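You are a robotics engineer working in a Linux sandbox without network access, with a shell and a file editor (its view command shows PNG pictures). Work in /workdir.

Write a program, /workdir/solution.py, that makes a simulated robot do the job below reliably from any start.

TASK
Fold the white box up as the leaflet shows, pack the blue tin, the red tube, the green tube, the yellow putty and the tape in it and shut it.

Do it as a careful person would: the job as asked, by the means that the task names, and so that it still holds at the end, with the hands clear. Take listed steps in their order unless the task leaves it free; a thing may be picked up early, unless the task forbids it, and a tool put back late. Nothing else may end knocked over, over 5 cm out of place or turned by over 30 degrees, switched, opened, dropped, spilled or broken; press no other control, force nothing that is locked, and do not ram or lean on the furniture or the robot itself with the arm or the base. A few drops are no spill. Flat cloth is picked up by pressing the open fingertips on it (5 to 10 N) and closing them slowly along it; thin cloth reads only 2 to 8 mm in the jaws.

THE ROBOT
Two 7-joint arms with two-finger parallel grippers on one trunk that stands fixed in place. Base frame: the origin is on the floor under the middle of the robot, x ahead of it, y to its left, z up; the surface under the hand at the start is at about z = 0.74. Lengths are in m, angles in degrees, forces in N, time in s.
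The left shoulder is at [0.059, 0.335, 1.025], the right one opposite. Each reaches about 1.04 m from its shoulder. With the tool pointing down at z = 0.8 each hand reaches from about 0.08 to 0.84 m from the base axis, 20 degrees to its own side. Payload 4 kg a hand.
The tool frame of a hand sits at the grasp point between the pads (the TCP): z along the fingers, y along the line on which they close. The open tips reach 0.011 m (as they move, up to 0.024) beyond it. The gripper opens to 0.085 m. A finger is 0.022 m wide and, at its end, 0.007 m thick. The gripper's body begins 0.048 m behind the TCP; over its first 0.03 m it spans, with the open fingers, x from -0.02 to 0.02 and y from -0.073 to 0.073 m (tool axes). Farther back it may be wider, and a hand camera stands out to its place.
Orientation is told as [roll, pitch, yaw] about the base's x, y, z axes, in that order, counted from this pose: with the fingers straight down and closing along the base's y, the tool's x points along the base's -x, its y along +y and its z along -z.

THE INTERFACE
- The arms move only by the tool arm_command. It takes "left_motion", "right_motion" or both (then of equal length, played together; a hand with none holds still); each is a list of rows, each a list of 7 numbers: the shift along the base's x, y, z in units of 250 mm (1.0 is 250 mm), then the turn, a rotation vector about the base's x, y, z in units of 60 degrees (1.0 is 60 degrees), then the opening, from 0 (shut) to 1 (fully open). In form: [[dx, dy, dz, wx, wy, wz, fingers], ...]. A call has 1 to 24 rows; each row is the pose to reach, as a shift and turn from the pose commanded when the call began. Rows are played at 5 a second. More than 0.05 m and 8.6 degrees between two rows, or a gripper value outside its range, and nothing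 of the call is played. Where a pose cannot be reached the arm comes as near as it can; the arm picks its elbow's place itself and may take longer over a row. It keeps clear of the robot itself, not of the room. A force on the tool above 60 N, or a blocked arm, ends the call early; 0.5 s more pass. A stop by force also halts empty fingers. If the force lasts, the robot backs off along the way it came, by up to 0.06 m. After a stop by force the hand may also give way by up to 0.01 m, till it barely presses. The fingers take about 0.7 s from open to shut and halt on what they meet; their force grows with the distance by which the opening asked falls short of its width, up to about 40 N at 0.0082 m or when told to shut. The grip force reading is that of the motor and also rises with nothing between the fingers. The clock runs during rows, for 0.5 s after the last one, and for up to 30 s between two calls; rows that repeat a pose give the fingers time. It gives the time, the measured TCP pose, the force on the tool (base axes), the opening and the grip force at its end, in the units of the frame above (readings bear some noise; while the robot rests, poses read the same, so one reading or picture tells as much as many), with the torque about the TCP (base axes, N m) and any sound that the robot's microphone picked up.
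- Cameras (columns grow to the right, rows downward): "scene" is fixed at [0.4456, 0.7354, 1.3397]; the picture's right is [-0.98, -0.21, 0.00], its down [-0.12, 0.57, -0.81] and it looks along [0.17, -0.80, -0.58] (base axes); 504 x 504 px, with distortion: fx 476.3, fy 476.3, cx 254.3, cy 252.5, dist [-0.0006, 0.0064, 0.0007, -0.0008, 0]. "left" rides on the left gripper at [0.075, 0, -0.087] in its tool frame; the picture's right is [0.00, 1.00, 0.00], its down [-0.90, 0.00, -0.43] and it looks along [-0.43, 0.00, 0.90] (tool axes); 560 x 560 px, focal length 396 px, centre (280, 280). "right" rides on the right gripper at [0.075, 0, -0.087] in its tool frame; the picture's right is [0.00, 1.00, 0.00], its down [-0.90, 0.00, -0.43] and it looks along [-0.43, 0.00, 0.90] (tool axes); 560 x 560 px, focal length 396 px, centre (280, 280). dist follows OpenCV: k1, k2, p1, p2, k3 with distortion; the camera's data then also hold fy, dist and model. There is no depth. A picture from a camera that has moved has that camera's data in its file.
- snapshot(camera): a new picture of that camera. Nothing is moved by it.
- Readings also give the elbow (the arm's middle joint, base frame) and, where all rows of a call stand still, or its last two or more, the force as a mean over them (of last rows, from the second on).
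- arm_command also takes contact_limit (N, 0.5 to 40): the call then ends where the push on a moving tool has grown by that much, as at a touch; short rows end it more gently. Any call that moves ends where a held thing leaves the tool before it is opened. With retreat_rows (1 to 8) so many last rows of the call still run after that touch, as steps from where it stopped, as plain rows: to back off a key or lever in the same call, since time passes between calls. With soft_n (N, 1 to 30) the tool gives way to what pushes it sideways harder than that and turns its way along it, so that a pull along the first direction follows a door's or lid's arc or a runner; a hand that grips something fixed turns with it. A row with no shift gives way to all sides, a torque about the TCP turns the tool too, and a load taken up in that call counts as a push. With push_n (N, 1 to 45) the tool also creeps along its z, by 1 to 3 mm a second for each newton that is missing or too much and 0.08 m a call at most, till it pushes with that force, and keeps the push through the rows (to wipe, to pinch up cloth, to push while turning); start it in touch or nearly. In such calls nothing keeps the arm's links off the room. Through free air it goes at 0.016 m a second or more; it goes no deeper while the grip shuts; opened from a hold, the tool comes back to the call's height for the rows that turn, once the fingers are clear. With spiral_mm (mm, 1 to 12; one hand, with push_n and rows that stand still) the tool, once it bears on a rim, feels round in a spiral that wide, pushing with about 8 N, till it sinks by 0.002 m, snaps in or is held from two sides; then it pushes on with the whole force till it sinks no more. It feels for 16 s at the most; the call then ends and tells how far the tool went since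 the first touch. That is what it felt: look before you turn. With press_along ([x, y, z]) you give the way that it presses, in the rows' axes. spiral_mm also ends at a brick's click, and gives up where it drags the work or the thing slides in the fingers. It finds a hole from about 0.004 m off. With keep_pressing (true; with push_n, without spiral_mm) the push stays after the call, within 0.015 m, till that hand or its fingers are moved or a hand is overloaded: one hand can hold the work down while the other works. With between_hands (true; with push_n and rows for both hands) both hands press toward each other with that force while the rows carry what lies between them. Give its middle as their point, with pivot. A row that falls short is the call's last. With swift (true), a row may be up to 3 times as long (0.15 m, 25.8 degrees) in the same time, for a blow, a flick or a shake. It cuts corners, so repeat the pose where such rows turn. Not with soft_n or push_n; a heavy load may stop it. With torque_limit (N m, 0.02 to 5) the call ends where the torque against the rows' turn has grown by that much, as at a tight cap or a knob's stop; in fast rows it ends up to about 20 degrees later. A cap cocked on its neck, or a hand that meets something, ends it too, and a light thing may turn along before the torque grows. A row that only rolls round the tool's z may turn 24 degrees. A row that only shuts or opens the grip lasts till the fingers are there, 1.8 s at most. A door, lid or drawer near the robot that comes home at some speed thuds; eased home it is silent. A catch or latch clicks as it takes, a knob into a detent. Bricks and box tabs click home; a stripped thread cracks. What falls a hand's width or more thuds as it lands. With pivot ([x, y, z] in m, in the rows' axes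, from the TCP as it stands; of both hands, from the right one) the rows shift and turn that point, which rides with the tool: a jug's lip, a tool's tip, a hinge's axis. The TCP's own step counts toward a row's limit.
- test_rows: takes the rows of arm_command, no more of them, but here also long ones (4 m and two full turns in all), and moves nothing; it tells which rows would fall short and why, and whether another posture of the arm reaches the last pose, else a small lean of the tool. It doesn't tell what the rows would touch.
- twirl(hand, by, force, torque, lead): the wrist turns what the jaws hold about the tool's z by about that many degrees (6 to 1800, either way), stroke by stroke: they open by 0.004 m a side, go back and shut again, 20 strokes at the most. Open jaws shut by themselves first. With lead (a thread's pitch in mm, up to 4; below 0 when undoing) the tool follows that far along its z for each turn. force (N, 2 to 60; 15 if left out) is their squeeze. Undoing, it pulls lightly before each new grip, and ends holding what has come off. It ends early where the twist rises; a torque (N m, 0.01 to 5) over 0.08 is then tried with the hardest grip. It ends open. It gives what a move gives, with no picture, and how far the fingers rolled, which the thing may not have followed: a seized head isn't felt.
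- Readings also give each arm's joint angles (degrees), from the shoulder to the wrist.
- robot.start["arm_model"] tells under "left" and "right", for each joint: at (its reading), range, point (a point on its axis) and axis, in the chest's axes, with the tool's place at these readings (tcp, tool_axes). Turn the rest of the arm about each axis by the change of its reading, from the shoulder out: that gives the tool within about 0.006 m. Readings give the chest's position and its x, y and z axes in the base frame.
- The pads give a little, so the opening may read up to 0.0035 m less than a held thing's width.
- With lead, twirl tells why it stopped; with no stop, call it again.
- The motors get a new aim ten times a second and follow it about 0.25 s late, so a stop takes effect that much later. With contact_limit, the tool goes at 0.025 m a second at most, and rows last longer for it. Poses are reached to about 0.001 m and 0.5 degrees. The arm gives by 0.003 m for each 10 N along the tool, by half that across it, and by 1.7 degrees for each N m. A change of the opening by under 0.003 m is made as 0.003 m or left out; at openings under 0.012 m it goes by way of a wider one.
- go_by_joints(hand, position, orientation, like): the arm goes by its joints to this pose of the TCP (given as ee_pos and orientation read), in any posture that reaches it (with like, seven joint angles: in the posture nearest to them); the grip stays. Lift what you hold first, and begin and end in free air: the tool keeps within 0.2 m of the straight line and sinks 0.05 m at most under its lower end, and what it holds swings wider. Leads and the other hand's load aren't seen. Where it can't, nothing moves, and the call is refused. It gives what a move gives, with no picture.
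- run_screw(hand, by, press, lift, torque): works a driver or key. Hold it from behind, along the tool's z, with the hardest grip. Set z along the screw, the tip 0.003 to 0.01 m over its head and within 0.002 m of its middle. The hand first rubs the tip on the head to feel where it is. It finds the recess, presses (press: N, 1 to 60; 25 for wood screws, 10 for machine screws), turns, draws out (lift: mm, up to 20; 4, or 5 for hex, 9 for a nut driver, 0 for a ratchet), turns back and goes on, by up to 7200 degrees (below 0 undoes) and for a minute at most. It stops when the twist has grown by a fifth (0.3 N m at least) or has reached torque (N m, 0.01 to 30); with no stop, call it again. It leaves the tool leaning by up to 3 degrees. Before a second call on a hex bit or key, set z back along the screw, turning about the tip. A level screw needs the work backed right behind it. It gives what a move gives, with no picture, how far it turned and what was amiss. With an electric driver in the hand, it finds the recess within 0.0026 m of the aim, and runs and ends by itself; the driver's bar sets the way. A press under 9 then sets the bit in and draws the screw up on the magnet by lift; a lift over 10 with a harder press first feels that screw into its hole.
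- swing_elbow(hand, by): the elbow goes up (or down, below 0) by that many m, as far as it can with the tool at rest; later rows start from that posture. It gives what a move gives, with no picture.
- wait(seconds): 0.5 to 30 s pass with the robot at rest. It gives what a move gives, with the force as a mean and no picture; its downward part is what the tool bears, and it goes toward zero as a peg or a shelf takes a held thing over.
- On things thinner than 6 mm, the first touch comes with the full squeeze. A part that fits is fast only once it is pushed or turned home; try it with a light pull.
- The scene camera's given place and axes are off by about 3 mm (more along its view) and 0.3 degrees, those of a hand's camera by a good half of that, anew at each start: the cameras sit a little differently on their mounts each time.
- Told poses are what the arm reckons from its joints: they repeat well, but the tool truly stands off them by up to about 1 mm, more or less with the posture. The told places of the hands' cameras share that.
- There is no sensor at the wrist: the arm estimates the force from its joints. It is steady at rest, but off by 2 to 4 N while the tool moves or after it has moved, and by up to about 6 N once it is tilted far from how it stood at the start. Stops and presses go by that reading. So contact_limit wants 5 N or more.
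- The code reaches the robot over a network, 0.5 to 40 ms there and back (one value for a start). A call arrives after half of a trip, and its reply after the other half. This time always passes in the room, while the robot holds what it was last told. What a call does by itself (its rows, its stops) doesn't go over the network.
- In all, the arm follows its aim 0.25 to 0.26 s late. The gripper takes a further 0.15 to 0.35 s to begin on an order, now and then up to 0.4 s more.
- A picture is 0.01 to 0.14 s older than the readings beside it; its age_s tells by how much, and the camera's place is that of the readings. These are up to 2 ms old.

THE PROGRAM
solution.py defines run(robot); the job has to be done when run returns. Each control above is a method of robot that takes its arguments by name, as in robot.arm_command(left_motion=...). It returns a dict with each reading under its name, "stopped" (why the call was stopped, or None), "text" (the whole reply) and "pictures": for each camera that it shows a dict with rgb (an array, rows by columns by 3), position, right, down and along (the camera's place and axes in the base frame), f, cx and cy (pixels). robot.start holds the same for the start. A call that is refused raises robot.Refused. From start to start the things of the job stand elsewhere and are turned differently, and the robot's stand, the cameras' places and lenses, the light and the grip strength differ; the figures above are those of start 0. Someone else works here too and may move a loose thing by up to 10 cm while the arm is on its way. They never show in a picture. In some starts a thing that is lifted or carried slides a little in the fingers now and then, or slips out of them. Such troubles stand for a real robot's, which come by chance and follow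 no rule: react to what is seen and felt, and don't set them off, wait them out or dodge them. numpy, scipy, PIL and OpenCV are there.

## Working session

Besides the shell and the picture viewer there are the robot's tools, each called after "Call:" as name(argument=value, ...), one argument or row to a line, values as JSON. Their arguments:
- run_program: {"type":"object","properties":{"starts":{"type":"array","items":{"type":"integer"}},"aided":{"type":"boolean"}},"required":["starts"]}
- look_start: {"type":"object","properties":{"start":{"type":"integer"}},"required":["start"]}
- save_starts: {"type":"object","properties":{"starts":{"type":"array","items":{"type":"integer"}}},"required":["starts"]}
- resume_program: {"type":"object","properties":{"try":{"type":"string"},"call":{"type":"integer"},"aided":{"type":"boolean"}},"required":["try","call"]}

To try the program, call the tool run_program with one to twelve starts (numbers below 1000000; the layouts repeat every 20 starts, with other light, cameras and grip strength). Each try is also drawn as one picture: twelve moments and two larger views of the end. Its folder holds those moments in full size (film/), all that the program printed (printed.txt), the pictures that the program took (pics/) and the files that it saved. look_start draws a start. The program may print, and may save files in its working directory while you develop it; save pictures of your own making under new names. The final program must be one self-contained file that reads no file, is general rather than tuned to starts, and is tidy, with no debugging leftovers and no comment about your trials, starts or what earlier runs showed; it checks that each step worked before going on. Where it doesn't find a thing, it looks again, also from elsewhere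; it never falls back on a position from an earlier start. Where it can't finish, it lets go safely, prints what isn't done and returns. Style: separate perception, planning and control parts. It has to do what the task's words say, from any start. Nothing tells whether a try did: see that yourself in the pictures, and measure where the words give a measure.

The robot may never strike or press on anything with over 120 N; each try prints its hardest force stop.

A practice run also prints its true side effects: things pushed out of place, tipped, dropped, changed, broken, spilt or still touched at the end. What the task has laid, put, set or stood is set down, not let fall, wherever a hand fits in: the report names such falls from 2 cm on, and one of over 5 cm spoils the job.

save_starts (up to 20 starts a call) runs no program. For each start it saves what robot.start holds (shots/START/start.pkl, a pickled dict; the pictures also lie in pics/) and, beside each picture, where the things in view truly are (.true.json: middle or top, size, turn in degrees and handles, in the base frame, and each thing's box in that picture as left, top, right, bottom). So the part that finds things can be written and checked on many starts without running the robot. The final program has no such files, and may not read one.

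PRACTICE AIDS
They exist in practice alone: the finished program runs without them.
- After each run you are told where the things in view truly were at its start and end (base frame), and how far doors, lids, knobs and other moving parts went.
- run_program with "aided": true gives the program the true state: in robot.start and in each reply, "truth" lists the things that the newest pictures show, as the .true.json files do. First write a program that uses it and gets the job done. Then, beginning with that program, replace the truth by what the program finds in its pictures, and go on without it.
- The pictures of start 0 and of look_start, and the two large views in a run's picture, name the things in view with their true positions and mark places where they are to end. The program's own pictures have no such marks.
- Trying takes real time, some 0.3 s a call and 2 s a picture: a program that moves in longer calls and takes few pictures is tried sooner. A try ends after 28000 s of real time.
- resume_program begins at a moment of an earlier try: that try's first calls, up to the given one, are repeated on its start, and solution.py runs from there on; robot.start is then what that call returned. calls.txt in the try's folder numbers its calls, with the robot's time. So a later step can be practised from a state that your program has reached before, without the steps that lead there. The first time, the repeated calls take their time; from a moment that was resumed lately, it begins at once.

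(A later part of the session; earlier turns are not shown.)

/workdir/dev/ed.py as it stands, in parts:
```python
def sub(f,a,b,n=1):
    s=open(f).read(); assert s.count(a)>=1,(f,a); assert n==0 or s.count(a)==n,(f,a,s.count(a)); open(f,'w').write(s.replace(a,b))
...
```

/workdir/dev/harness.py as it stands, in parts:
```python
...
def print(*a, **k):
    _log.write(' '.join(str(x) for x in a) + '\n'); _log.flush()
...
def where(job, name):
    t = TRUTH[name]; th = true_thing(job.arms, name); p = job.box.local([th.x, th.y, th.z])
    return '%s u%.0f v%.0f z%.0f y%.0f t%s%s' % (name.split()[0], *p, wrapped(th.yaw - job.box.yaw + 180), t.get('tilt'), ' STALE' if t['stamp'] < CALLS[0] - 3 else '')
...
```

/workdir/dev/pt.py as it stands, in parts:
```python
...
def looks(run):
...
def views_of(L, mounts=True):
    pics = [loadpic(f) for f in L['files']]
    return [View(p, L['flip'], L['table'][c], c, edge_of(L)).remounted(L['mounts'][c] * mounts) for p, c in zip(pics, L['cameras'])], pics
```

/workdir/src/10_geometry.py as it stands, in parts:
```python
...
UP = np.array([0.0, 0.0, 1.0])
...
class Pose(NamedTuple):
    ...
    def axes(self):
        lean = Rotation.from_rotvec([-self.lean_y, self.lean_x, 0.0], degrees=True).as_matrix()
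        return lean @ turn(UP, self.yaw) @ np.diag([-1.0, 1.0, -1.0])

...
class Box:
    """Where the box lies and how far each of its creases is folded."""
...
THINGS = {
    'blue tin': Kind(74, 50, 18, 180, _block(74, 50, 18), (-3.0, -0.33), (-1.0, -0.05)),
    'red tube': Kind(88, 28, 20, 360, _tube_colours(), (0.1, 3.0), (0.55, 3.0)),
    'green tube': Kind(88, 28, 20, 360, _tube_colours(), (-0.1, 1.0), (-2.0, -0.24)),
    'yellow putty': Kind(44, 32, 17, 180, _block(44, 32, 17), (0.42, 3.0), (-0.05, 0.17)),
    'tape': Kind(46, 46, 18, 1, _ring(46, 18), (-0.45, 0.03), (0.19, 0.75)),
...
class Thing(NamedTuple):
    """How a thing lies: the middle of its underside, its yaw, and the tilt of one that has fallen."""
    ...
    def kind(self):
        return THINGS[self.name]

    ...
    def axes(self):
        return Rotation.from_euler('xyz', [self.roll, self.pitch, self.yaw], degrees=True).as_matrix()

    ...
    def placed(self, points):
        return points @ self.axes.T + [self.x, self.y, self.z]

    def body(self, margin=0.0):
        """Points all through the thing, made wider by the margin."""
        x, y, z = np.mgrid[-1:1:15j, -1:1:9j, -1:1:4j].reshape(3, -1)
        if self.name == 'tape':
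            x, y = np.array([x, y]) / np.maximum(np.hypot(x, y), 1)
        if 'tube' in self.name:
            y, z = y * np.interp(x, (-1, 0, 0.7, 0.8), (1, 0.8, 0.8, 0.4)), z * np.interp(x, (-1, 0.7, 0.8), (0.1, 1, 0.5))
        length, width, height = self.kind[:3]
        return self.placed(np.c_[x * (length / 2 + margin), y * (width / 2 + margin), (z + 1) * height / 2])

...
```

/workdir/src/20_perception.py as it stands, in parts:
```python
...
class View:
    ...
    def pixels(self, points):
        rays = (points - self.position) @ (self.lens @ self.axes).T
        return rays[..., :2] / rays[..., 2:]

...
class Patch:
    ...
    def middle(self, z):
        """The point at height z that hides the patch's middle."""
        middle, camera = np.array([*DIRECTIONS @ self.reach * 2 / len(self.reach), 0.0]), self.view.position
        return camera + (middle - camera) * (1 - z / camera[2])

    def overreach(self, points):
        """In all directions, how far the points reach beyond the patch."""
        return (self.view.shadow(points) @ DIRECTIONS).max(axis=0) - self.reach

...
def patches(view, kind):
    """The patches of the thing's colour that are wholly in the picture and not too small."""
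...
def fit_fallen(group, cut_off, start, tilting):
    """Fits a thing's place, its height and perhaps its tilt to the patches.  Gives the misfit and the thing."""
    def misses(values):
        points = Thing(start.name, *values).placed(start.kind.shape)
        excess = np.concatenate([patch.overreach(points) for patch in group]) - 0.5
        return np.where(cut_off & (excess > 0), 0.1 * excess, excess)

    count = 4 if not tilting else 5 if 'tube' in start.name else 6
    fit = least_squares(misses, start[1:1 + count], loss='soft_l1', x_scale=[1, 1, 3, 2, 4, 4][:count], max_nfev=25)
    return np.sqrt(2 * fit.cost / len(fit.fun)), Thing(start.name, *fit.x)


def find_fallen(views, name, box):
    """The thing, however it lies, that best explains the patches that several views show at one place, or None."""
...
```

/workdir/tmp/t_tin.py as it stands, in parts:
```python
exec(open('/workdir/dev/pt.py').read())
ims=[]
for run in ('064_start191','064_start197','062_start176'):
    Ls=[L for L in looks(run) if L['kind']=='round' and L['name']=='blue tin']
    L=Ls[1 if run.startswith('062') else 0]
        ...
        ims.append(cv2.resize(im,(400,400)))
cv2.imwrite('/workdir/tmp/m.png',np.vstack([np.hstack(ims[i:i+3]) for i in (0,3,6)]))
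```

```bash
cd /workdir && sed -n 300,640p src/50_job.py
```

```text
            self.hover(**{hand: path[0] for hand, (_, path) in plan.items()})
            for hand, (surface, path) in plan.items():
                self.arms.press(hand, path[0], 8 if surface else 4, surface)
            self.arms.move(STEADY, **{hand: [pose.raised(self.arms.aim[hand].z) for pose in path]
                                      for hand, (_, path) in plan.items()})
            self.arms.move(SLOW, **{hand: self.arms.aim[hand].shifted(stage.way(0 if surface else -4, 0) + UP * 4)
                                    for hand, (surface, _) in plan.items()})
            self.box = stage
            self.look()
        raise Trouble('the blank does not come to the edge of the table')

    def crease(self, box, hand, name, place, depth, posture, top, dwell, first=0.0, floor=1.5, back=70.0):
        """Pushes a panel round its crease to the top angle, holds it there and lets it come back."""
        arms = self.arms
        posture = box.pose(0, 0, 0, *posture)
        path = fold_path(box, name, place, posture, depth, first, top, floor)
        start = outside(box, name, path[0])
        if floor < 0:
            self.lean_over_edge(hand, start, OVER)
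        else:
            self.hover(**{hand: start})
        arms.move(STEADY, **{hand: [start, start] + path + [path[-1]] * 2})
        arms.wait(dwell)
        arms.move(STEADY, **{hand: fold_path(box, name, place, posture, depth, top, back, floor)})
        self.lift(hands=[hand])

    def tip_up(self, holder, hold, lifter, grip, name, angle):
        """Holds a flap down and lifts the rest of the blank by its overhanging edge."""
        box, arms = self.box, self.arms
        posture = box.pose(0, 0, 0, AWAY[lifter], lean_under(box))
        path = tip_path(box, name, grip, posture, steps(-2, angle, 3))
        start = path[0].shifted(box.way(14, 0))
        self.hover(**{holder: hold, lifter: start._replace(lean_x=0.0)})
        self.lean_over_edge(lifter, start, 45)
        arms.press(holder, hold, HOLD_FORCE)
        arms.move(STEADY, **{lifter: [start, start] + path + [path[-1]] * 2})
        arms.wait(8)
        middle = len(path) // 2
        arms.move(STEADY, **{lifter: path[:middle:-1]})
        eased = np.linspace(arms.aim[holder].z, CARD + 4, middle + 1)
        arms.move(STEADY, **{lifter: path[middle::-1], holder: [arms.aim[holder].raised(z) for z in eased]})
        arms.move(STEADY, **{lifter: start, holder: arms.aim[holder].shifted(UP * 15)})

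    def scoop(self, box, hand, name, end, depth, top):
        """Pushes a low edge up and round with the pad of the leaning hand's outer finger.  Gives the path."""
        outward = PANELS[name].outward
        posture = box.pose(0, 0, 0, AWAY[hand], (0, 33 * outward[1]), 44)
        path = fold_path(box, name, PANELS[name].hinge, posture, depth, 0, top, end=end, scoop=True)
        start = path[0].shifted(box.way(*outward) * 12)
        self.hover(**{hand: start})
        self.arms.move(STEADY, **{hand: [start, start] + path + path[-1:]})
        return path

    # ---- A flat edge gives the fingers no hold: these steps bend four creases so that the edges stand off the table.

    def loosen_wing(self):
        self.slide_to_edge()
        self.hover(left=self.box.pose(130, 45, 0, 180), right=self.box.pose(-10, 225, 0, -180, (-25, 12)))
        self.hold('right', -10, 225, (-25, 12))
        self.crease(self.box, 'left', 'near wing', (77.1, 198), 9, (180, (20, 0)), 62, 5, first=-8, floor=-40, back=10)
        self.hover(left=self.box.pose(130, 45, 0, 180, (15, 0)))

    def loosen_far_side(self):
        self.slide_to_edge()
        self.tip_up('right', self.box.pose(-98, 126, 0, -180, (2, 0), FULL_OPENING), 'left', 45, 'far side', 58)

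    def loosen_flap(self):
        self.slide_to_edge()
        self.tip_up('right', self.box.pose(0, 277, 0, -180, (-10, 0)), 'left', 45, 'flap', 55)

    def loosen_inner_wall(self):
        self.slide_to_edge()
        self.tip_up('left', self.box.pose(0, -141, 0, 180, (-10, 0)), 'right', 30, 'inner wall', 58)

    # ---- the leaflet's steps

    def fold_sides(self):
        self.slide_to_edge()
        self.hover(left=self.box.pose(-12, -50, 0, 180, (-22, -12)), right=self.box.pose(130, 120, 0, -180))
        self.hold('left', -12, -50, (-22, -12))
        self.crease(self.box, 'right', 'near side', (81.2, 10), 10, (-180, lean_under(self.box)), 147, 30, first=-8, floor=-40)
        self.hover(left=self.box.pose(5, -40, 0, 180, (0, -22)), right=self.box.pose(40, 120, 0, -180, (0, 15)))
        self.hold('left', 5, -40, (0, -22))
        self.crease(self.box, 'right', 'far side', (-81.2, 40), 10, (-180, (-6, 18)), 147, 30)

    def sweep_ear(self, hand, name, sign, lean, first=-12, top=145):
        self.crease(self.box, hand, name, (sign * 96, np.sign(lean) * 72.7), 16, (AWAY[hand], (-2, lean)), top, 8, first)

    def fold_ears(self):
        self.hover(left=self.box.pose(5, -40, 0, 180, (0, -22)), right=self.box.pose(-100, 160, 0, -180))
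        self.hold('left', 5, -40, (0, -22))
        for side, sign in (('far', -1), ('near', 1)):
            self.sweep_ear('right', side + ' back ear', sign, 5)
        self.hover(left=self.box.pose(0, -120, 0, 180, (-10, -8)), right=self.box.pose(0, 30, 0, -180, (-5, 33)))
        self.hold('right', 0, 30, (-5, 33))
        for side, sign in (('far', -1), ('near', 1)):
            self.sweep_ear('left', side + ' front ear', sign, -3)

    def roll_front(self):
        """Raises the front wall and bends its top and the inner wall over."""
        box, arms = self.box, self.arms
        self.hover(left=box.pose(0, -180, 0, 180, (0, -33), 44), right=box.pose(0, 30, 0, -180, (-5, 33)))
        self.hold('right', 0, 30, (-5, 33))
        self.scoop(box, 'left', 'front wall', 'inner wall', 14, 40)
        stations = [(30, 40, -33, 40), (60, 45, -33, 30), (80, 50, -30, 24), (80, 70, -25, 20), (82, 95, -20, 0),
                    (84, 120, -10, 0), (84, 140, 0, 0), (84, 155, 5, 0)]
        for pair in zip(stations, stations[1:]):
            arms.move(STEADY, left=roll_path(box, pair, 11))
        arms.wait(5)
        arms.move(STEADY, left=roll_path(box, [stations[-1], (80, 120, -10, 0), (70, 100, -15, 0), (55, 80, -20, 0)], 11))
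        self.lift(115, ['left'])

    def tuck_front(self):
        """Pinches the inner wall down against the front wall."""
        box, arms = self.box, self.arms
        rise = [behind_front(box, front) for front in steps(40, 90)]
        start = rise[0].shifted(box.way(0, -16))
        self.hover(115, left=start, right=box.pose(0, 30, 0, -180, (-5, 33)))
        self.hold('right', 0, 30, (-5, 33))
        arms.move(STEADY, left=[start] + rise + rise[-1:])
        stations = [(92, -8, -33), (110, -14, -20), (130, -20, -5), (160, -22, 0), (178, -22, 0)]
        arms.move(3.0, left=tuck_path(box, stations[:1], 15))
        for pair in zip(stations, stations[1:]):
            path = tuck_path(box, pair, 15)
            arms.move(STEADY, left=path + path[-1:])
        arms.wait(1)
        if arms.width('left') > 13:
            raise Trouble('the inner wall did not go down')
        self.seat_tabs()

    def seat_tabs(self):
        """Presses on the wall's top, pinches the tabs over their slots and lets them drop in, until they click.

        If the tabs drag too hard for the pinch to close, the press is eased while it closes.
        """
        box, arms = self.box, self.arms
        pinch = arms.aim['left'].opened(0)
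        loose = pinch.opened(12.5).shifted(box.way(0, 1.5) + UP * 2)
        way = [box.pose(30, 45, 0, -180), box.pose(52, -20, 0, -180, (14, 0)), box.pose(52, -70, 0, -180, (20, -2))]
        try:
            for pose in way:
                self.hover(right=pose)
            arms.heard = ''
            arms.move(SLOW, left=[loose] * 4)
            for z in (38, 37, 36, 35):
                arms.move(3.0, right=[way[-1].raised(z)] * 2)
                for eased in (z, 48, 51, 54):
                    arms.move(3.0, left=[pinch] * 4, right=way[-1].raised(eased))
                    if arms.width('left') < 9.5:
                        break
                arms.move(3.0, right=[way[-1].raised(z)] * 2)
                arms.move(SLOW, left=[loose] * 4)
                if 'click' in arms.heard:
                    break
        finally:
            self.hover(right=way[1])
            self.hover(right=box.pose(0, 160, 0, -180))
            arms.jaws('left', 70)

    @property
    def tray_in_place(self):
        return all(np.linalg.norm(self.box.point(0, v) - self.tray_stand.point(0, v)) < 20 for v in (-70, 200))

    def shift_tray(self):
        """Takes the tray by its front wall to where the hands have room all round the lid."""
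        arms, goal = self.arms, self.tray_stand
        self.make_way('left')
        grip = self.box.pose(-42, -72.8, 24, 180, (-22, 0), 25)
        self.hover(left=grip)
        arms.move(STEADY, left=[grip] + [grip.opened(0)] * 3)
        arms.move(STEADY, left=goal.pose(-42, -72.8, 24, 180, (-22, 0), 0))
        arms.jaws('left', 25)
        self.box = Box(goal.x, goal.y, goal.yaw, self.box.folds)
        self.look()
        if not self.tray_in_place:
            raise Trouble('the tray did not come along')

    def square_back_ears(self):
        """An ear that has sprung back jams the back wall.  The sides now bear a firmer fold of the ears."""
        for side, sign in (('far', -1), ('near', 1)):
            self.hover(left=self.box.pose(-20 * sign, 10, 0, 180, (-6 * sign, -22)), right=self.box.pose(45 * sign, 130, 0, -180))
            self.hold('left', -20 * sign, 10, (-6 * sign, -22))
            self.sweep_ear('right', side + ' back ear', sign, 13, 65, 153)

    def fold_back(self):
        self.square_back_ears()
        self.hover(left=self.box.pose(0, 10, 0, 180, (0, -22)), right=self.box.pose(0, 320, 0, -180, (0, 33), 44))
        self.hold('left', 0, 10, (0, -22))
        path = self.scoop(self.box, 'right', 'back wall', 'flap', 18, 103)
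        way_back = path[:len(path) // 3:-3]
        self.arms.move(STEADY, right=way_back + [way_back[-1].shifted(self.box.way(0, 40))])
        self.lift(hands=['left'])

    def fold_lid_flaps(self):
        """Presses the lid back down to the table and folds its wings and its flap."""
        box, arms = self.box, self.arms
        hold = box.pose(0, 138, 0, 180, (-3, -24))
        path = [hold.at(box.folded({'back wall': back, 'lid': 0}).point(0, 140, 'lid') + UP * 6) for back in steps(75, 0)]
        self.hover(left=path[0])
        arms.move(STEADY, left=path)
        arms.press('left', hold, HOLD_FORCE)
        box = box.folded({'back wall': 0, 'lid': 0})
        self.crease(box, 'right', 'near wing', (77.1, 210), 9, (-180, (0, 9)), 148, 15)
        self.crease(box, 'right', 'far wing', (-77.1, 225), 9, (-180, (-4, 18)), 143, 15)
        way = self.scoop(box, 'right', 'flap', 'flap', 10, 105)
        arms.move(STEADY, right=way[:len(way) // 3:-1])
        self.hover(right=box.pose(0, 340, 0, -180, (0, 20)))
        arms.move(STEADY, left=path[::-1] + [box.pose(0, 45, z, 180, (0, 10)) for z in (60, 6)])

    def shut_lid(self):
        box, arms = self.box, self.arms
        stop = against(box, 'front wall', 0, -105, box.pose(0, 0, 0, 270, (0, -35)))
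        stations = [(12, 0, 122, 38), (50, 0, 120, 35), (90, 0, 105, 32), (90, 15, 90, 30), (90, 32, 70, 28),
                    (90, 45, 58, 28), (90, 60, 55, 26)]
        path = [behind_lid(box, *row) for row in between(stations, 5)]
        ready = {'left': stop.shifted(box.way(0, -20)), 'right': path[0].shifted(box.way(0, 60))}
        self.hover(OVER_LID, **ready)
        arms.move(**ready)
        arms.move(STEADY, left=stop, right=path[0])
        arms.move(STEADY, right=path)
        arms.move(STEADY, right=[pad_at(path[-1].opened(opening), box.way(0, -1), path[-1].tip)
                                 for opening in steps(0, 68, 5)] + [astride_hinge(box, 61)] * 2)
        start, away = on_flap(box, 64, 36, 22), stop.shifted(box.way(0, -45))
        arms.move(STEADY, left=[away, away.raised(start.z + 10), start.shifted(UP * 10), start])
        arms.move(STEADY, right=[astride_hinge(box, 65)] * 2)
        arms.move(SLOW, left=[on_flap(box, 65, flap, 22) for flap in (*steps(40, 108), 108)])
        for lid, flap in ((70, 107), (74, 105), (78, 102)):
            arms.move(SLOW, left=[on_flap(box, lid, flap, 22)] * 2, right=[astride_hinge(box, lid)] * 2)
        arms.move(SLOW, left=arms.aim['left'].shifted(box.way(0, -20) + UP * 10))
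        for lid in (84, 88, 90):
            arms.move(SLOW, right=[astride_hinge(box, lid)] * 2)
        arms.move(STEADY, right=arms.aim['right'].shifted(box.way(0, 6) + UP * 4))


class Packing(Folding):
    """Filling the tray."""

    def pack(self, name):
        """Puts a thing in its place.  One that has fallen into the box is taken up again and set down, if it can be."""
        for _ in range(10):
            if not self.tray_in_place:
                self.shift_tray()
            if clear_of_lid(self.things[name], self.box) and name not in self.not_set_down:
                return
            if not (self.carry(name, self.packing_plan) or self.carry(name, self.parking_plan) or self.rake(name)):
                break
        self.not_set_down.discard(name)
        if not lies_in_box(self.things[name], self.box):
            raise Trouble(f'the {name} is not in the box')

    def check_packing(self):
        for fits in (clear_of_lid, clear_of_lid, lies_in_box, lies_in_box):
            self.look()
            if not self.tray_in_place:
                self.shift_tray()
            views = self.views_round(self.box.x, self.box.y)
            self.things = {name: find_fallen(views, name, self.box) or thing for name, thing in self.things.items()}
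            astray = [name for name, thing in self.things.items() if not fits(thing, self.box)]
            if not astray:
                return
            for name in astray:
                self.pack(name)
        raise Trouble('the things do not stay in the box')


class Stage(NamedTuple):
    """A step, the angles at which it leaves the creases, how far short they may be, and the folds it hides."""
    title: str
    action: Callable
    folds: dict = {}
    slack: float = 15.0
    hidden: tuple = ()


class Job(Packing):
    """The steps in their order, each one checked and, if need be, done again."""

    def attempt(self, stage):
        for _ in range(3):
            try:
                stage.action()
                if stage.folds:
                    self.look(stage.folds)
                short = [name for name, angle in stage.folds.items()
                         if self.box.folds[name] < angle - stage.slack and name not in stage.hidden]
                if not short:
                    return
                trouble = Trouble('not folded far enough: ' + ', '.join(short))
            except Trouble as error:
                trouble = error
                self.start_afresh(stage.folds)
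        raise trouble

    def stages(self):
        sides = ['near side', 'far side']
        front_ears, back_ears = ['near front ear', 'far front ear'], ['near back ear', 'far back ear']
        front = ['front wall', 'wall top', 'inner wall']
        return [
            Stage('bend the near wing', self.loosen_wing, {'near wing': 34}),
            Stage('bend the far side', self.loosen_far_side, {'far side': 23, 'far wing': 22}),
            Stage('bend the flap', self.loosen_flap, {'flap': 17}, 10),
            Stage('bend the inner wall', self.loosen_inner_wall, {'inner wall': 17}, 10),
            Stage('fold the sides up', self.fold_sides, dict.fromkeys(sides, 86) | dict.fromkeys(front_ears + back_ears, -6)),
            Stage('fold the ears in', self.fold_ears, dict.fromkeys(sides + front_ears + back_ears, 83), 25),
            Stage('raise the front wall', self.roll_front, dict(zip(front, (50, 24, 67))), 20),
            Stage('tuck the front wall in', self.tuck_front, dict.fromkeys(front + sides + front_ears, 90), 10),
            Stage('make room for the tray', self.clear_zone),
            Stage('move the tray', self.shift_tray),
            Stage('fold the back wall', self.fold_back, dict.fromkeys(back_ears, 89) | {'back wall': 35}),
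            Stage('fold the wings and the flap', self.fold_lid_flaps, {'back wall': 32, 'near wing': 88, 'far wing': 87, 'flap': 54}),
            *(Stage(f'pack the {name}', partial(self.pack, name)) for name in THINGS),
            Stage('see that all is packed', self.check_packing),
            Stage('shut the lid', self.shut_lid, {'back wall': 88, 'lid': 92, 'flap': 88}, 7, ('flap',)),
        ]


def run(robot):
    job = Job(robot)
    to_do = job.stages()
    try:
        job.survey()
        while to_do:
            job.attempt(to_do[0])
            del to_do[0]
    except Exception as trouble:
        with suppress(Trouble):
            job.let_go()
        print(f'Stopped: {trouble}.  Not done:', ', '.join(stage.title for stage in to_do))
    else:
        print('The box is folded, packed and shut.')
```

```bash
cd /workdir && cat dev/pt.py && cat > tmp/t_tin2.py <<'EOF'
exec(open('/workdir/dev/pt.py').read())
ims=[]
for run in ('064_start191','064_start197','062_start176'):
    Ls=[L for L in looks(run) if L['kind']=='round' and L['name']=='blue tin']
    L=Ls[1 if run.startswith('062') else 0]
    views,pics=views_of(L); box=Box(*L['box'])
    t=L['truth']['blue tin']; print(run,t)
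    for v,p in zip(views,pics):
        ps=list(patches(v,THINGS['blue tin']))
        if not ps: 
            ims.append(np.zeros((400,400,3),np.uint8)); continue
        c=v.pixels(ps[0].middle(25)).astype(int)
        im=np.clip(p['rgb']*(190/np.percentile(p['rgb'],70)),0,255).astype(np.uint8)[...,::-1].copy()
        k=THINGS['blue tin']; y,r,l=np.moveaxis(v.colour,-1,0)
        m=(l>-2)&(y>k.yellow[0])&(y<k.yellow[1])&(r>k.red[0])&(r<k.red[1])
        cs,_=cv2.findContours(m.astype(np.uint8),cv2.RETR_LIST,cv2.CHAIN_APPROX_NONE)
        im=cv2.copyMakeBorder(im,100,100,100,100,0)
        big=cv2.resize(im[c[1]:c[1]+200,c[0]:c[0]+200],(400,400))
        for q in cs:
            if len(q)>30: cv2.polylines(big,[((q[:,0]-c+100)*2).astype(np.int32)],True,(0,255,255))
        ims.append(big)
cv2.imwrite('/workdir/tmp/m.png',np.vstack([np.hstack(ims[i:i+3]) for i in (0,3,6)]))
EOF
python3 tmp/t_tin2.py
```

```text
"""perception test helpers"""
import sys, glob, json, pickle, time; sys.path.insert(0, '/workdir/tmp')
exec(''.join(open(f).read() for f in sorted(glob.glob('/workdir/src/[0-3]*.py'))))
from rect import loadpic
from truth import load
np.set_printoptions(precision=1, suppress=True, linewidth=200)
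def overlay(view, pic, box, things=()):
    im = np.clip(pic['rgb'] * (150 / np.percentile(pic['rgb'], 70)), 0, 255).astype(np.uint8)[..., ::-1].copy()
    ch, ends, out, found = outline_matches(box, view, 3); px = rim_pixels(box, view)[0]
    for p in px: cv2.circle(im, tuple(np.round(p * 16).astype(int)), 8, (255, 0, 0), -1, shift=4)
    for i, e, f in zip(ch, ends, found):
        good = f and np.linalg.norm(e - px[i]) < 2
        cv2.circle(im, tuple(np.round(px[i] * 16).astype(int)), 20, (0, 200, 0) if good else (0, 0, 255), -1, shift=4)
    for t in things:
        if t: cv2.polylines(im, [cv2.convexHull(np.round(view.pixels(t.placed(t.kind.shape))).astype(np.int32))], True, (255, 255, 0))
    return im
def run_pics(run):
    d = glob.glob('/workdir/runs/%s' % run)[0]
    return d, [f[:-4] for f in sorted(glob.glob(d + '/pics/*.png'), key=lambda f: int(f.split('/')[-1].split('_')[0])) if not f.split('/')[-1].startswith('000')]
def looks(run):
    d, files = run_pics(run)
    Ls = pickle.load(open(d + '/looks.pkl', 'rb'))
    if run.startswith('037'):
        num = {int(f.split('/')[-1].split('_')[0]): f for f in files if 'scene' not in f}; off = 320
        for L in Ls:
            while not all(i + off in num and num[i + off].endswith(c) for i, c in zip(L['calls'], L['cameras'])): off += 1
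            L['files'] = [num[i + off] for i in L['calls']]
    off = next((o for o in range(4) if all(i + o < len(files) and files[i + o].endswith(c) for L in Ls for i, c in zip(L['calls'], L['cameras']))), 0)
    for L in Ls:
        if 'files' not in L: L['files'] = [files[i + off] for i in L['calls']]
        L['run'] = d.split('/')[-1]
        yield L
EDGES=dict(enumerate([400,350,250,400,350,300,300,400,400,250,250,350,400,400,300,400,300,350,400,300]))
def edge_of(L): return EDGES[int(re.search(r'start(\d+)', L['run']).group(1)) % 20]
def views_of(L, mounts=True):
    pics = [loadpic(f) for f in L['files']]
    return [View(p, L['flip'], L['table'][c], c, edge_of(L)).remounted(L['mounts'][c] * mounts) for p, c in zip(pics, L['cameras'])], pics
064_start191 {'name': 'blue tin', 'centre': [0.434, 0.191, 0.765], 'size': [0.074, 0.05, 0.018], 'yaw': -24.0, 'tilt': 90, 'foot_top_z': [0.74, 0.79], 'stamp': 494}
064_start197 {'name': 'blue tin', 'centre': [0.538, 0.194, 0.765], 'size': [0.074, 0.05, 0.018], 'yaw': 12.0, 'tilt': 90, 'foot_top_z': [0.74, 0.79], 'stamp': 476}
062_start176 {'name': 'blue tin', 'centre': [0.53, -0.046, 0.777], 'size': [0.074, 0.05, 0.018], 'yaw': 0.0, 'tilt': 90, 'foot_top_z': [0.74, 0.814], 'stamp': 579}
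```

View /workdir/tmp/m.png

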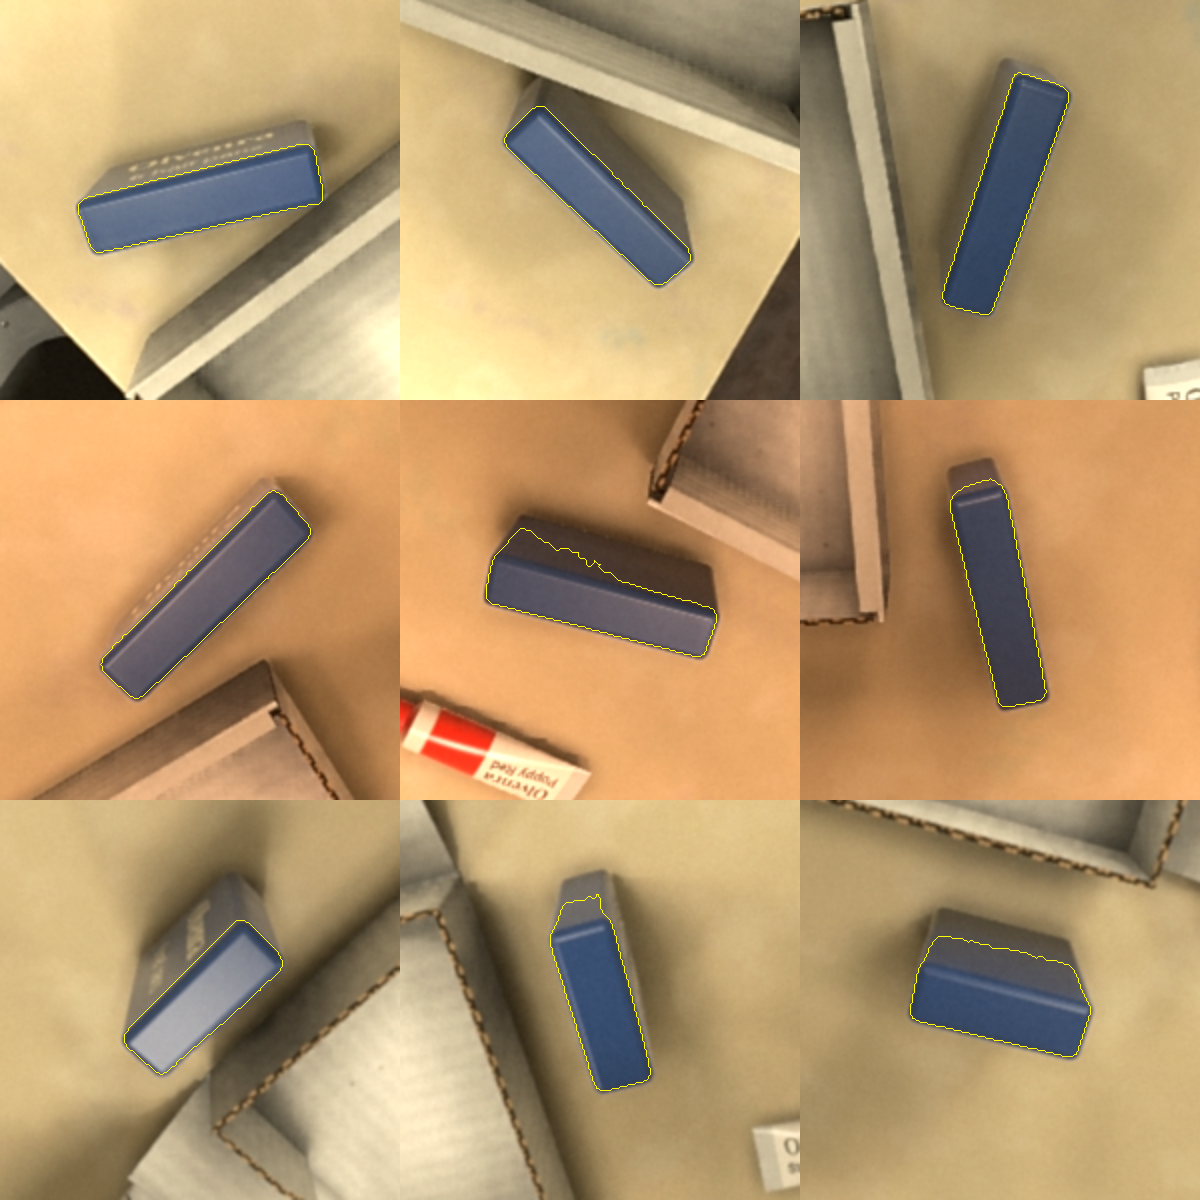

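```bash
cd /workdir && ls -t tmp/*.py | head -20; grep -l find_fallen tmp/*.py dev/*.py; nproc; cat dev/ed.py
```

```text
tmp/t_tin2.py
tmp/t_tin.py
tmp/seat.py
tmp/t_plan.py
tmp/ed1.py
tmp/l6.py
tmp/l5.py
tmp/l4.py
tmp/l3.py
tmp/ed4.py
tmp/ed3.py
tmp/ed2.py
tmp/l2.py
tmp/l1.py
tmp/t.py
tmp/t21.py
tmp/t20.py
tmp/t10.py
tmp/t9.py
tmp/t8.py
tmp/ed1.py
tmp/ed2.py
tmp/ed4.py
tmp/l3.py
dev/vf.py
2
def sub(f,a,b,n=1):
    s=open(f).read(); assert s.count(a)>=1,(f,a); assert n==0 or s.count(a)==n,(f,a,s.count(a)); open(f,'w').write(s.replace(a,b))
J,P,C,V,G,H,HEAD='src/50_job.py','src/30_planning.py','src/40_control.py','src/20_perception.py','src/10_geometry.py','dev/harness.py','src/00_head.py'
```

```bash
cd /workdir && cat dev/vf.py; cat tmp/l3.py; ls runs | tail -60 | tr '\n' ' '
```

```text
"""python3 dev/vf.py RUN k:name ... : crops of 'round' looks with patches and fit"""
exec(open('dev/pt.py').read())
rows=[]; Ls=list(looks(sys.argv[1]+'*'))
for a in sys.argv[2:]:
    k,n=a.split(':'); L=Ls[int(k)]; name=[t for t in THINGS if t.startswith(n)][0]; box=Box(*L['box'])
    vs,ps=views_of(L); c=np.array(L['truth'][name]['centre'])*L['flip']*1000-UP*740; th=find_fallen(vs,name,box); ims=[]
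    for v,p in zip(vs,ps):
        x,y=v.pixels(c); im=np.ascontiguousarray(np.clip(p['rgb']*(150/np.percentile(p['rgb'],70)),0,255).astype(np.uint8)[...,::-1]); im=cv2.resize(im,None,fx=2,fy=2)
        for pa in patches(v,THINGS[name]):
            for q,cut in zip(v.pixels(np.c_[pa.corners,np.zeros(36)]),pa.cut_off(box)): cv2.circle(im,tuple((q*2+.5).round().astype(int)),2,(0,0,255) if cut else (0,255,0),-1)
        if th: cv2.polylines(im,[cv2.convexHull(np.round(2*v.pixels(th.placed(th.kind.shape))+.5).astype(np.int32))],True,(255,255,0))
        ims.append(cv2.getRectSubPix(im,(300,300),(float(np.clip(x,75,485))*2,float(np.clip(y,75,485))*2)))
    rows.append(np.hstack(ims))
if len(rows)>2: rows+=[rows[0]*0]*(len(rows)%2); rows=[np.hstack(rows[i:i+2]) for i in range(0,len(rows),2)]
cv2.imwrite('tmp/m.png',np.vstack(rows))
exec(open('dev/pt.py').read())
_ff=fit_fallen; FITS=[]
def fit_fallen(p,c,s,t):
    r=_ff(p,c,s,t); FITS.append((r[0],r[1],len(p))); return r
def tilt(th): return np.degrees(np.arccos(min(abs(th.axes[2,2]),1)))
seen=set()
for run in sys.argv[1:]:
  for d in sorted(glob.glob('runs/'+run+'*')):
    for k,L in enumerate(looks(d[5:])):
        if L['kind']!='round': continue
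        vs=None
        for name in [L['name']] if L['name'] else THINGS:
            t=L['truth'][name]; c=np.array(t['centre'])*L['flip']*1000-UP*740
            key=(name,tuple((c/8).round()),t['tilt'])
            if key in seen: continue
            seen.add(key); vs=vs or views_of(L)[0]
            FITS[:]=[]; t0=time.time(); th=find_fallen(vs,name,Box(*L["box"]))
            if not FITS: print(d[5:8],k,name,'no group'); continue
            flat=min([f[0] for f in FITS if f[1].flat],default=9); b=min(FITS,key=lambda f:f[0])
            print(d[5:8],k,name[:3],'z%.0f t%d'%(c[2],t['tilt']),'| flat %.2f best %.2f n%d t%.0f'%(flat,b[0],b[2],tilt(b[1])), th and ((th.placed(UP*th.kind.height/2)-c).round(),'t%.0f'%tilt(th)), '%.1fs'%(time.time()-t0))
052_start101 052_start104 052_start107 052_start110 052_start115 052_start119 053_start115 054_start110 055_start120 055_start122 055_start123 055_start126 055_start129 055_start130 055_start131 055_start132 055_start133 055_start134 055_start135 055_start137 056_start126 057_start130 058_start130 059_start140 059_start142 059_start146 059_start149 059_start151 059_start155 060_start140 061_start140 062_start161 062_start163 062_start164 062_start165 062_start167 062_start168 062_start170 062_start172 062_start173 062_start176 062_start178 062_start179 063_start178 064_start181 064_start182 064_start183 064_start184 064_start186 064_start187 064_start189 064_start191 064_start192 064_start194 064_start195 064_start197 065_start182 066_start182 067_start197 068_start182 
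```

```bash
cd /workdir && cp -r src snap/src_068 && cat > tmp/l7.py <<'EOF'
exec(open('dev/pt.py').read())
if len(sys.argv)>1 and sys.argv[1]=='old': exec(''.join(open(f).read() for f in sorted(glob.glob('/workdir/snap/src_068/[0-3]*.py'))))
_ff=fit_fallen; FITS=[]
def fit_fallen(p,c,s,t):
    r=_ff(p,c,s,t); FITS.append((r[0],r[1],len(p))); return r
def tilt(th): return np.degrees(np.arccos(min(abs(th.axes[2,2]),1)))
seen=set()
for d in sorted(glob.glob('runs/05[5-9]*')+glob.glob('runs/06[2-4]*')):
    try: Ls=list(looks(d[5:]))
    except Exception as e: continue
    for k,L in enumerate(Ls):
        if L['kind']!='round': continue
        name='blue tin'
        if L['name'] not in (name,None,''): continue
        t=L['truth'][name]; c=np.array(t['centre'])*L['flip']*1000-UP*740
        key=(name,tuple((c/4).round()),t['tilt'])
        if key in seen: continue
        seen.add(key); vs=views_of(L)[0]
        FITS[:]=[]; t0=time.time(); th=find_fallen(vs,name,Box(*L["box"]))
        if not FITS: print(d[5:],k,name,'no group'); continue
        flat=min([f[0] for f in FITS if f[1].flat],default=9); b=min(FITS,key=lambda f:f[0])
        print(d[5:],k,'z%.0f t%d'%(c[2],t['tilt']),'| flat %.2f best %.2f n%d t%.0f'%(flat,b[0],b[2],tilt(b[1])), th and ((th.placed(UP*th.kind.height/2)-c).round(),'t%.0f'%tilt(th)), '%.1fs'%(time.time()-t0))
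EOF
cat > tmp/ed5.py <<'EOF'
exec(open('dev/ed.py').read())
sub(V,'''    """Fits a thing's place, its height and perhaps its tilt to the patches.  Gives the misfit and the thing."""
    def misses(values):
        points = Thing(start.name, *values).placed(start.kind.shape)
        excess = np.concatenate([patch.overreach(points) for patch in group]) - 0.5
        return np.where(cut_off & (excess > 0), 0.1 * excess, excess)
''','''    """Fits a thing's place, its height and perhaps its tilt to the patches.  Gives the misfit and the thing.

    A patch may fall short where a wall hides the thing, and on the tin's sides, which mirror the table.
    """
    def misses(values):
        thing = Thing(start.name, *values)
        whole, sure = (np.concatenate([patch.overreach(points) for patch in group]) - 0.5
                       for points in (thing.placed(thing.kind.shape), thing.sure_colour()))
        return np.minimum(whole, 0) + np.where(cut_off, 0.1, 1) * np.maximum(sure, 0) + 0.04 * (whole - sure)
''')
sub(G,'''    def body(self, margin=0.0):''','''    def sure_colour(self):
        """The points of the part that shows its colour in any light: of the shiny tin, only the face that is on top."""
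        shape, up = self.kind.shape, self.axes[2]
        height = shape @ (up * (np.abs(up) == np.abs(up).max()))
        return self.placed(shape[height > height.max() - 2.5] if self.name == 'blue tin' else shape)

    def body(self, margin=0.0):''')
EOF
python3 tmp/ed5.py; (python3 tmp/l7.py old > tmp/o_old.txt &) ; python3 tmp/l7.py > tmp/o_new.txt; sleep 3; paste -d'\n' tmp/o_old.txt tmp/o_new.txt | cut -c1-130
```

```text
062_start161 14 z11 t0 | flat 0.65 best 0.63 n3 t4 (array([-0., -1., -2.]), 't0') 0.7s
062_start161 14 z11 t0 | flat 0.33 best 0.29 n3 t3 (array([-0., -1., -2.]), 't0') 1.0s
062_start163 14 z11 t180 | flat 0.50 best 0.50 n3 t1 (array([ 1., -0., -2.]), 't0') 0.6s
062_start163 14 z11 t180 | flat 0.29 best 0.29 n3 t1 (array([ 1., -0., -2.]), 't0') 0.9s
062_start164 14 z11 t0 | flat 0.50 best 0.49 n3 t2 (array([-1.,  1., -2.]), 't0') 0.6s
062_start164 14 z11 t0 | flat 0.27 best 0.26 n3 t1 (array([-1.,  1., -2.]), 't0') 0.9s
062_start164 16 z11 t0 | flat 0.42 best 0.42 n3 t1 (array([-1.,  0., -2.]), 't0') 0.6s
062_start164 16 z11 t0 | flat 0.28 best 0.28 n3 t0 (array([-1.,  0., -2.]), 't0') 1.0s
062_start165 15 z9 t0 | flat 0.67 best 0.66 n3 t1 (array([0., 1., 0.]), 't0') 0.6s
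062_start165 15 z9 t0 | flat 0.37 best 0.35 n3 t1 (array([-0.,  1.,  0.]), 't0') 1.1s
062_start165 69 z11 t0 | flat 0.65 best 0.62 n3 t3 (array([ 0.,  2., -2.]), 't0') 0.6s
062_start165 69 z11 t0 | flat 0.38 best 0.37 n3 t1 (array([ 1.,  2., -2.]), 't0') 0.9s
062_start167 14 z11 t0 | flat 0.54 best 0.54 n3 t1 (array([-1., -1., -2.]), 't0') 0.7s
062_start167 14 z11 t0 | flat 0.42 best 0.42 n3 t1 (array([-1., -0., -2.]), 't0') 1.0s
062_start168 16 z11 t0 | flat 0.68 best 0.65 n3 t4 (array([-0., -0., -2.]), 't0') 0.6s
062_start168 16 z11 t0 | flat 0.46 best 0.44 n3 t2 (array([-0., -0., -2.]), 't0') 0.9s
062_start170 15 z9 t180 | flat 0.93 best 0.93 n3 t1 (array([ 0., -0., -0.]), 't0') 0.7s
062_start170 15 z9 t180 | flat 0.56 best 0.55 n3 t1 (array([ 0.,  0., -0.]), 't0') 0.9s
062_start170 17 z9 t180 | flat 0.90 best 0.89 n3 t2 (array([1., 1., 0.]), 't0') 0.6s
062_start170 17 z9 t180 | flat 0.53 best 0.52 n3 t2 (array([1., 1., 0.]), 't0') 0.9s
062_start170 66 z11 t180 | flat 0.83 best 0.82 n3 t1 (array([ 1., -0., -2.]), 't0') 0.7s
062_start170 66 z11 t180 | flat 0.33 best 0.32 n3 t1 (array([ 1., -0., -2.]), 't0') 0.9s
062_start172 15 z9 t0 | flat 0.63 best 0.60 n3 t3 (array([2., 0., 0.]), 't0') 0.6s
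062_start172 15 z9 t0 | flat 0.43 best 0.43 n3 t1 (array([2., 0., 0.]), 't0') 0.9s
062_start172 46 z11 t0 | flat 0.61 best 0.59 n3 t2 (array([ 1.,  1., -2.]), 't0') 0.6s
062_start172 46 z11 t0 | flat 0.24 best 0.24 n3 t0 (array([ 1.,  0., -2.]), 't0') 0.9s
062_start173 14 z9 t0 | flat 0.67 best 0.67 n3 t1 (array([-0.,  1.,  0.]), 't0') 0.6s
062_start173 14 z9 t0 | flat 0.30 best 0.30 n3 t0 (array([-0.,  1.,  0.]), 't0') 1.0s
062_start173 34 z11 t0 | flat 0.61 best 0.59 n3 t2 (array([-0., -0., -2.]), 't0') 0.7s
062_start173 34 z11 t0 | flat 0.28 best 0.26 n3 t1 (array([ 0., -0., -2.]), 't0') 0.8s
062_start176 15 z36 t60 | flat 2.98 best 1.04 n3 t61 (array([-2., -0.,  1.]), 't61') 0.6s
062_start176 15 z36 t60 | flat 2.95 best 0.45 n3 t62 (array([-2., -0.,  1.]), 't62') 1.0s
062_start176 17 z37 t90 | flat 5.28 best 2.49 n3 t89 None 0.7s
062_start176 17 z37 t90 | flat 5.21 best 0.44 n3 t89 (array([ 0., -0., -1.]), 't89') 1.0s
062_start178 16 z9 t0 | flat 0.63 best 0.63 n3 t1 (array([ 1.,  1., -0.]), 't0') 0.6s
062_start178 16 z9 t0 | flat 0.27 best 0.27 n3 t0 (array([ 1.,  1., -0.]), 't0') 0.9s
062_start179 15 z9 t0 | flat 0.57 best 0.56 n3 t1 (array([0., 1., 0.]), 't0') 0.6s
062_start179 15 z9 t0 | flat 0.21 best 0.21 n3 t0 (array([0., 1., 0.]), 't0') 0.9s
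062_start179 17 z9 t0 | flat 0.76 best 0.64 n3 t5 (array([ 1.,  0., -0.]), 't0') 0.6s
062_start179 17 z9 t0 | flat 0.31 best 0.27 n3 t2 (array([ 1.,  0., -0.]), 't0') 0.9s
064_start181 14 z9 t180 | flat 0.91 best 0.91 n3 t2 (array([ 0., -1., -0.]), 't0') 0.7s
064_start181 14 z9 t180 | flat 0.55 best 0.54 n3 t1 (array([-0., -1.,  0.]), 't0') 0.9s
064_start181 36 z11 t180 | flat 0.74 best 0.72 n3 t3 (array([-0., -1., -2.]), 't0') 0.6s
064_start181 36 z11 t180 | flat 0.38 best 0.33 n3 t3 (array([-0., -1., -2.]), 't0') 0.8s
064_start183 15 z27 t90 | flat 3.88 best 1.06 n3 t88 (array([ 0.,  0., -0.]), 't88') 0.6s
064_start183 15 z27 t90 | flat 3.77 best 0.42 n3 t88 (array([ 1.,  0., -1.]), 't88') 1.0s
064_start183 38 z11 t0 | flat 0.53 best 0.52 n3 t2 (array([ 1.,  0., -2.]), 't0') 0.6s
064_start183 38 z11 t0 | flat 0.36 best 0.34 n3 t2 (array([ 1.,  0., -2.]), 't0') 0.9s
064_start184 15 z11 t0 | flat 0.62 best 0.62 n3 t2 (array([ 1.,  1., -2.]), 't0') 0.6s
064_start184 15 z11 t0 | flat 0.30 best 0.27 n3 t2 (array([ 1.,  1., -2.]), 't0') 0.9s
064_start184 17 z11 t0 | flat 0.72 best 0.71 n3 t1 (array([ 1., -0., -2.]), 't0') 0.6s
064_start184 17 z11 t0 | flat 0.33 best 0.32 n3 t1 (array([ 1., -0., -2.]), 't0') 0.9s
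064_start184 43 z11 t0 | flat 0.84 best 0.83 n3 t2 (array([ 1.,  0., -2.]), 't0') 0.6s
064_start184 43 z11 t0 | flat 0.31 best 0.31 n3 t1 (array([ 1., -0., -2.]), 't0') 1.0s
064_start186 14 z11 t0 | flat 0.76 best 0.76 n3 t0 (array([ 0., -0., -2.]), 't0') 0.6s
064_start186 14 z11 t0 | flat 0.37 best 0.33 n3 t2 (array([ 0., -0., -2.]), 't0') 0.9s
064_start187 15 z11 t0 | flat 0.43 best 0.42 n3 t2 (array([-1., -1., -2.]), 't0') 0.7s
064_start187 15 z11 t0 | flat 0.25 best 0.24 n3 t1 (array([-1., -1., -2.]), 't0') 0.9s
064_start189 15 z9 t0 | flat 0.63 best 0.62 n3 t1 (array([ 0., -1.,  0.]), 't0') 0.7s
064_start189 15 z9 t0 | flat 0.35 best 0.35 n3 t1 (array([ 0., -1.,  0.]), 't0') 1.0s
064_start189 41 z11 t0 | flat 0.68 best 0.66 n3 t2 (array([ 1.,  0., -2.]), 't0') 0.6s
064_start189 41 z11 t0 | flat 0.34 best 0.33 n3 t2 (array([ 1.,  0., -2.]), 't0') 0.9s
064_start191 14 z25 t90 | flat 4.26 best 1.91 n3 t82 None 0.6s
064_start191 14 z25 t90 | flat 4.14 best 0.37 n3 t86 (array([ 1., -0., -2.]), 't86') 1.0s
064_start191 17 z25 t90 | flat 4.23 best 1.83 n3 t83 None 0.6s
064_start191 17 z25 t90 | flat 4.12 best 0.31 n3 t87 (array([ 2.,  1., -3.]), 't87') 1.1s
064_start192 14 z9 t0 | flat 0.56 best 0.56 n3 t1 (array([ 0., -0.,  0.]), 't0') 0.6s
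064_start192 14 z9 t0 | flat 0.23 best 0.23 n3 t1 (array([ 0., -0.,  0.]), 't0') 0.9s
064_start194 15 z11 t0 | flat 0.66 best 0.65 n3 t3 (array([-1.,  0., -2.]), 't0') 0.6s
064_start194 15 z11 t0 | flat 0.37 best 0.34 n3 t2 (array([-1.,  0., -2.]), 't0') 0.9s
064_start195 14 z9 t180 | flat 0.73 best 0.73 n3 t1 (array([0., 0., 0.]), 't0') 0.6s
064_start195 14 z9 t180 | flat 0.31 best 0.31 n3 t0 (array([ 0.,  0., -0.]), 't0') 0.9s
064_start195 27 z11 t180 | flat 0.70 best 0.69 n3 t2 (array([ 1., -0., -2.]), 't0') 0.6s
064_start195 27 z11 t180 | flat 0.28 best 0.26 n3 t2 (array([ 1., -0., -2.]), 't0') 0.9s
064_start197 14 z25 t90 | flat 4.18 best 1.76 n3 t87 None 0.6s
064_start197 14 z25 t90 | flat 4.06 best 0.32 n3 t89 (array([-1., -0., -2.]), 't89') 1.0s
064_start197 17 z25 t90 | flat 4.19 best 1.79 n3 t90 None 0.7s
064_start197 17 z25 t90 | flat 4.08 best 0.28 n3 t90 (array([-0., -1., -3.]), 't90') 1.1s
064_start197 48 z11 t0 | flat 0.60 best 0.58 n3 t1 (array([-1., -0., -2.]), 't0') 0.6s
064_start197 48 z11 t0 | flat 0.21 best 0.21 n3 t1 (array([-1., -0., -2.]), 't0') 0.8s
```

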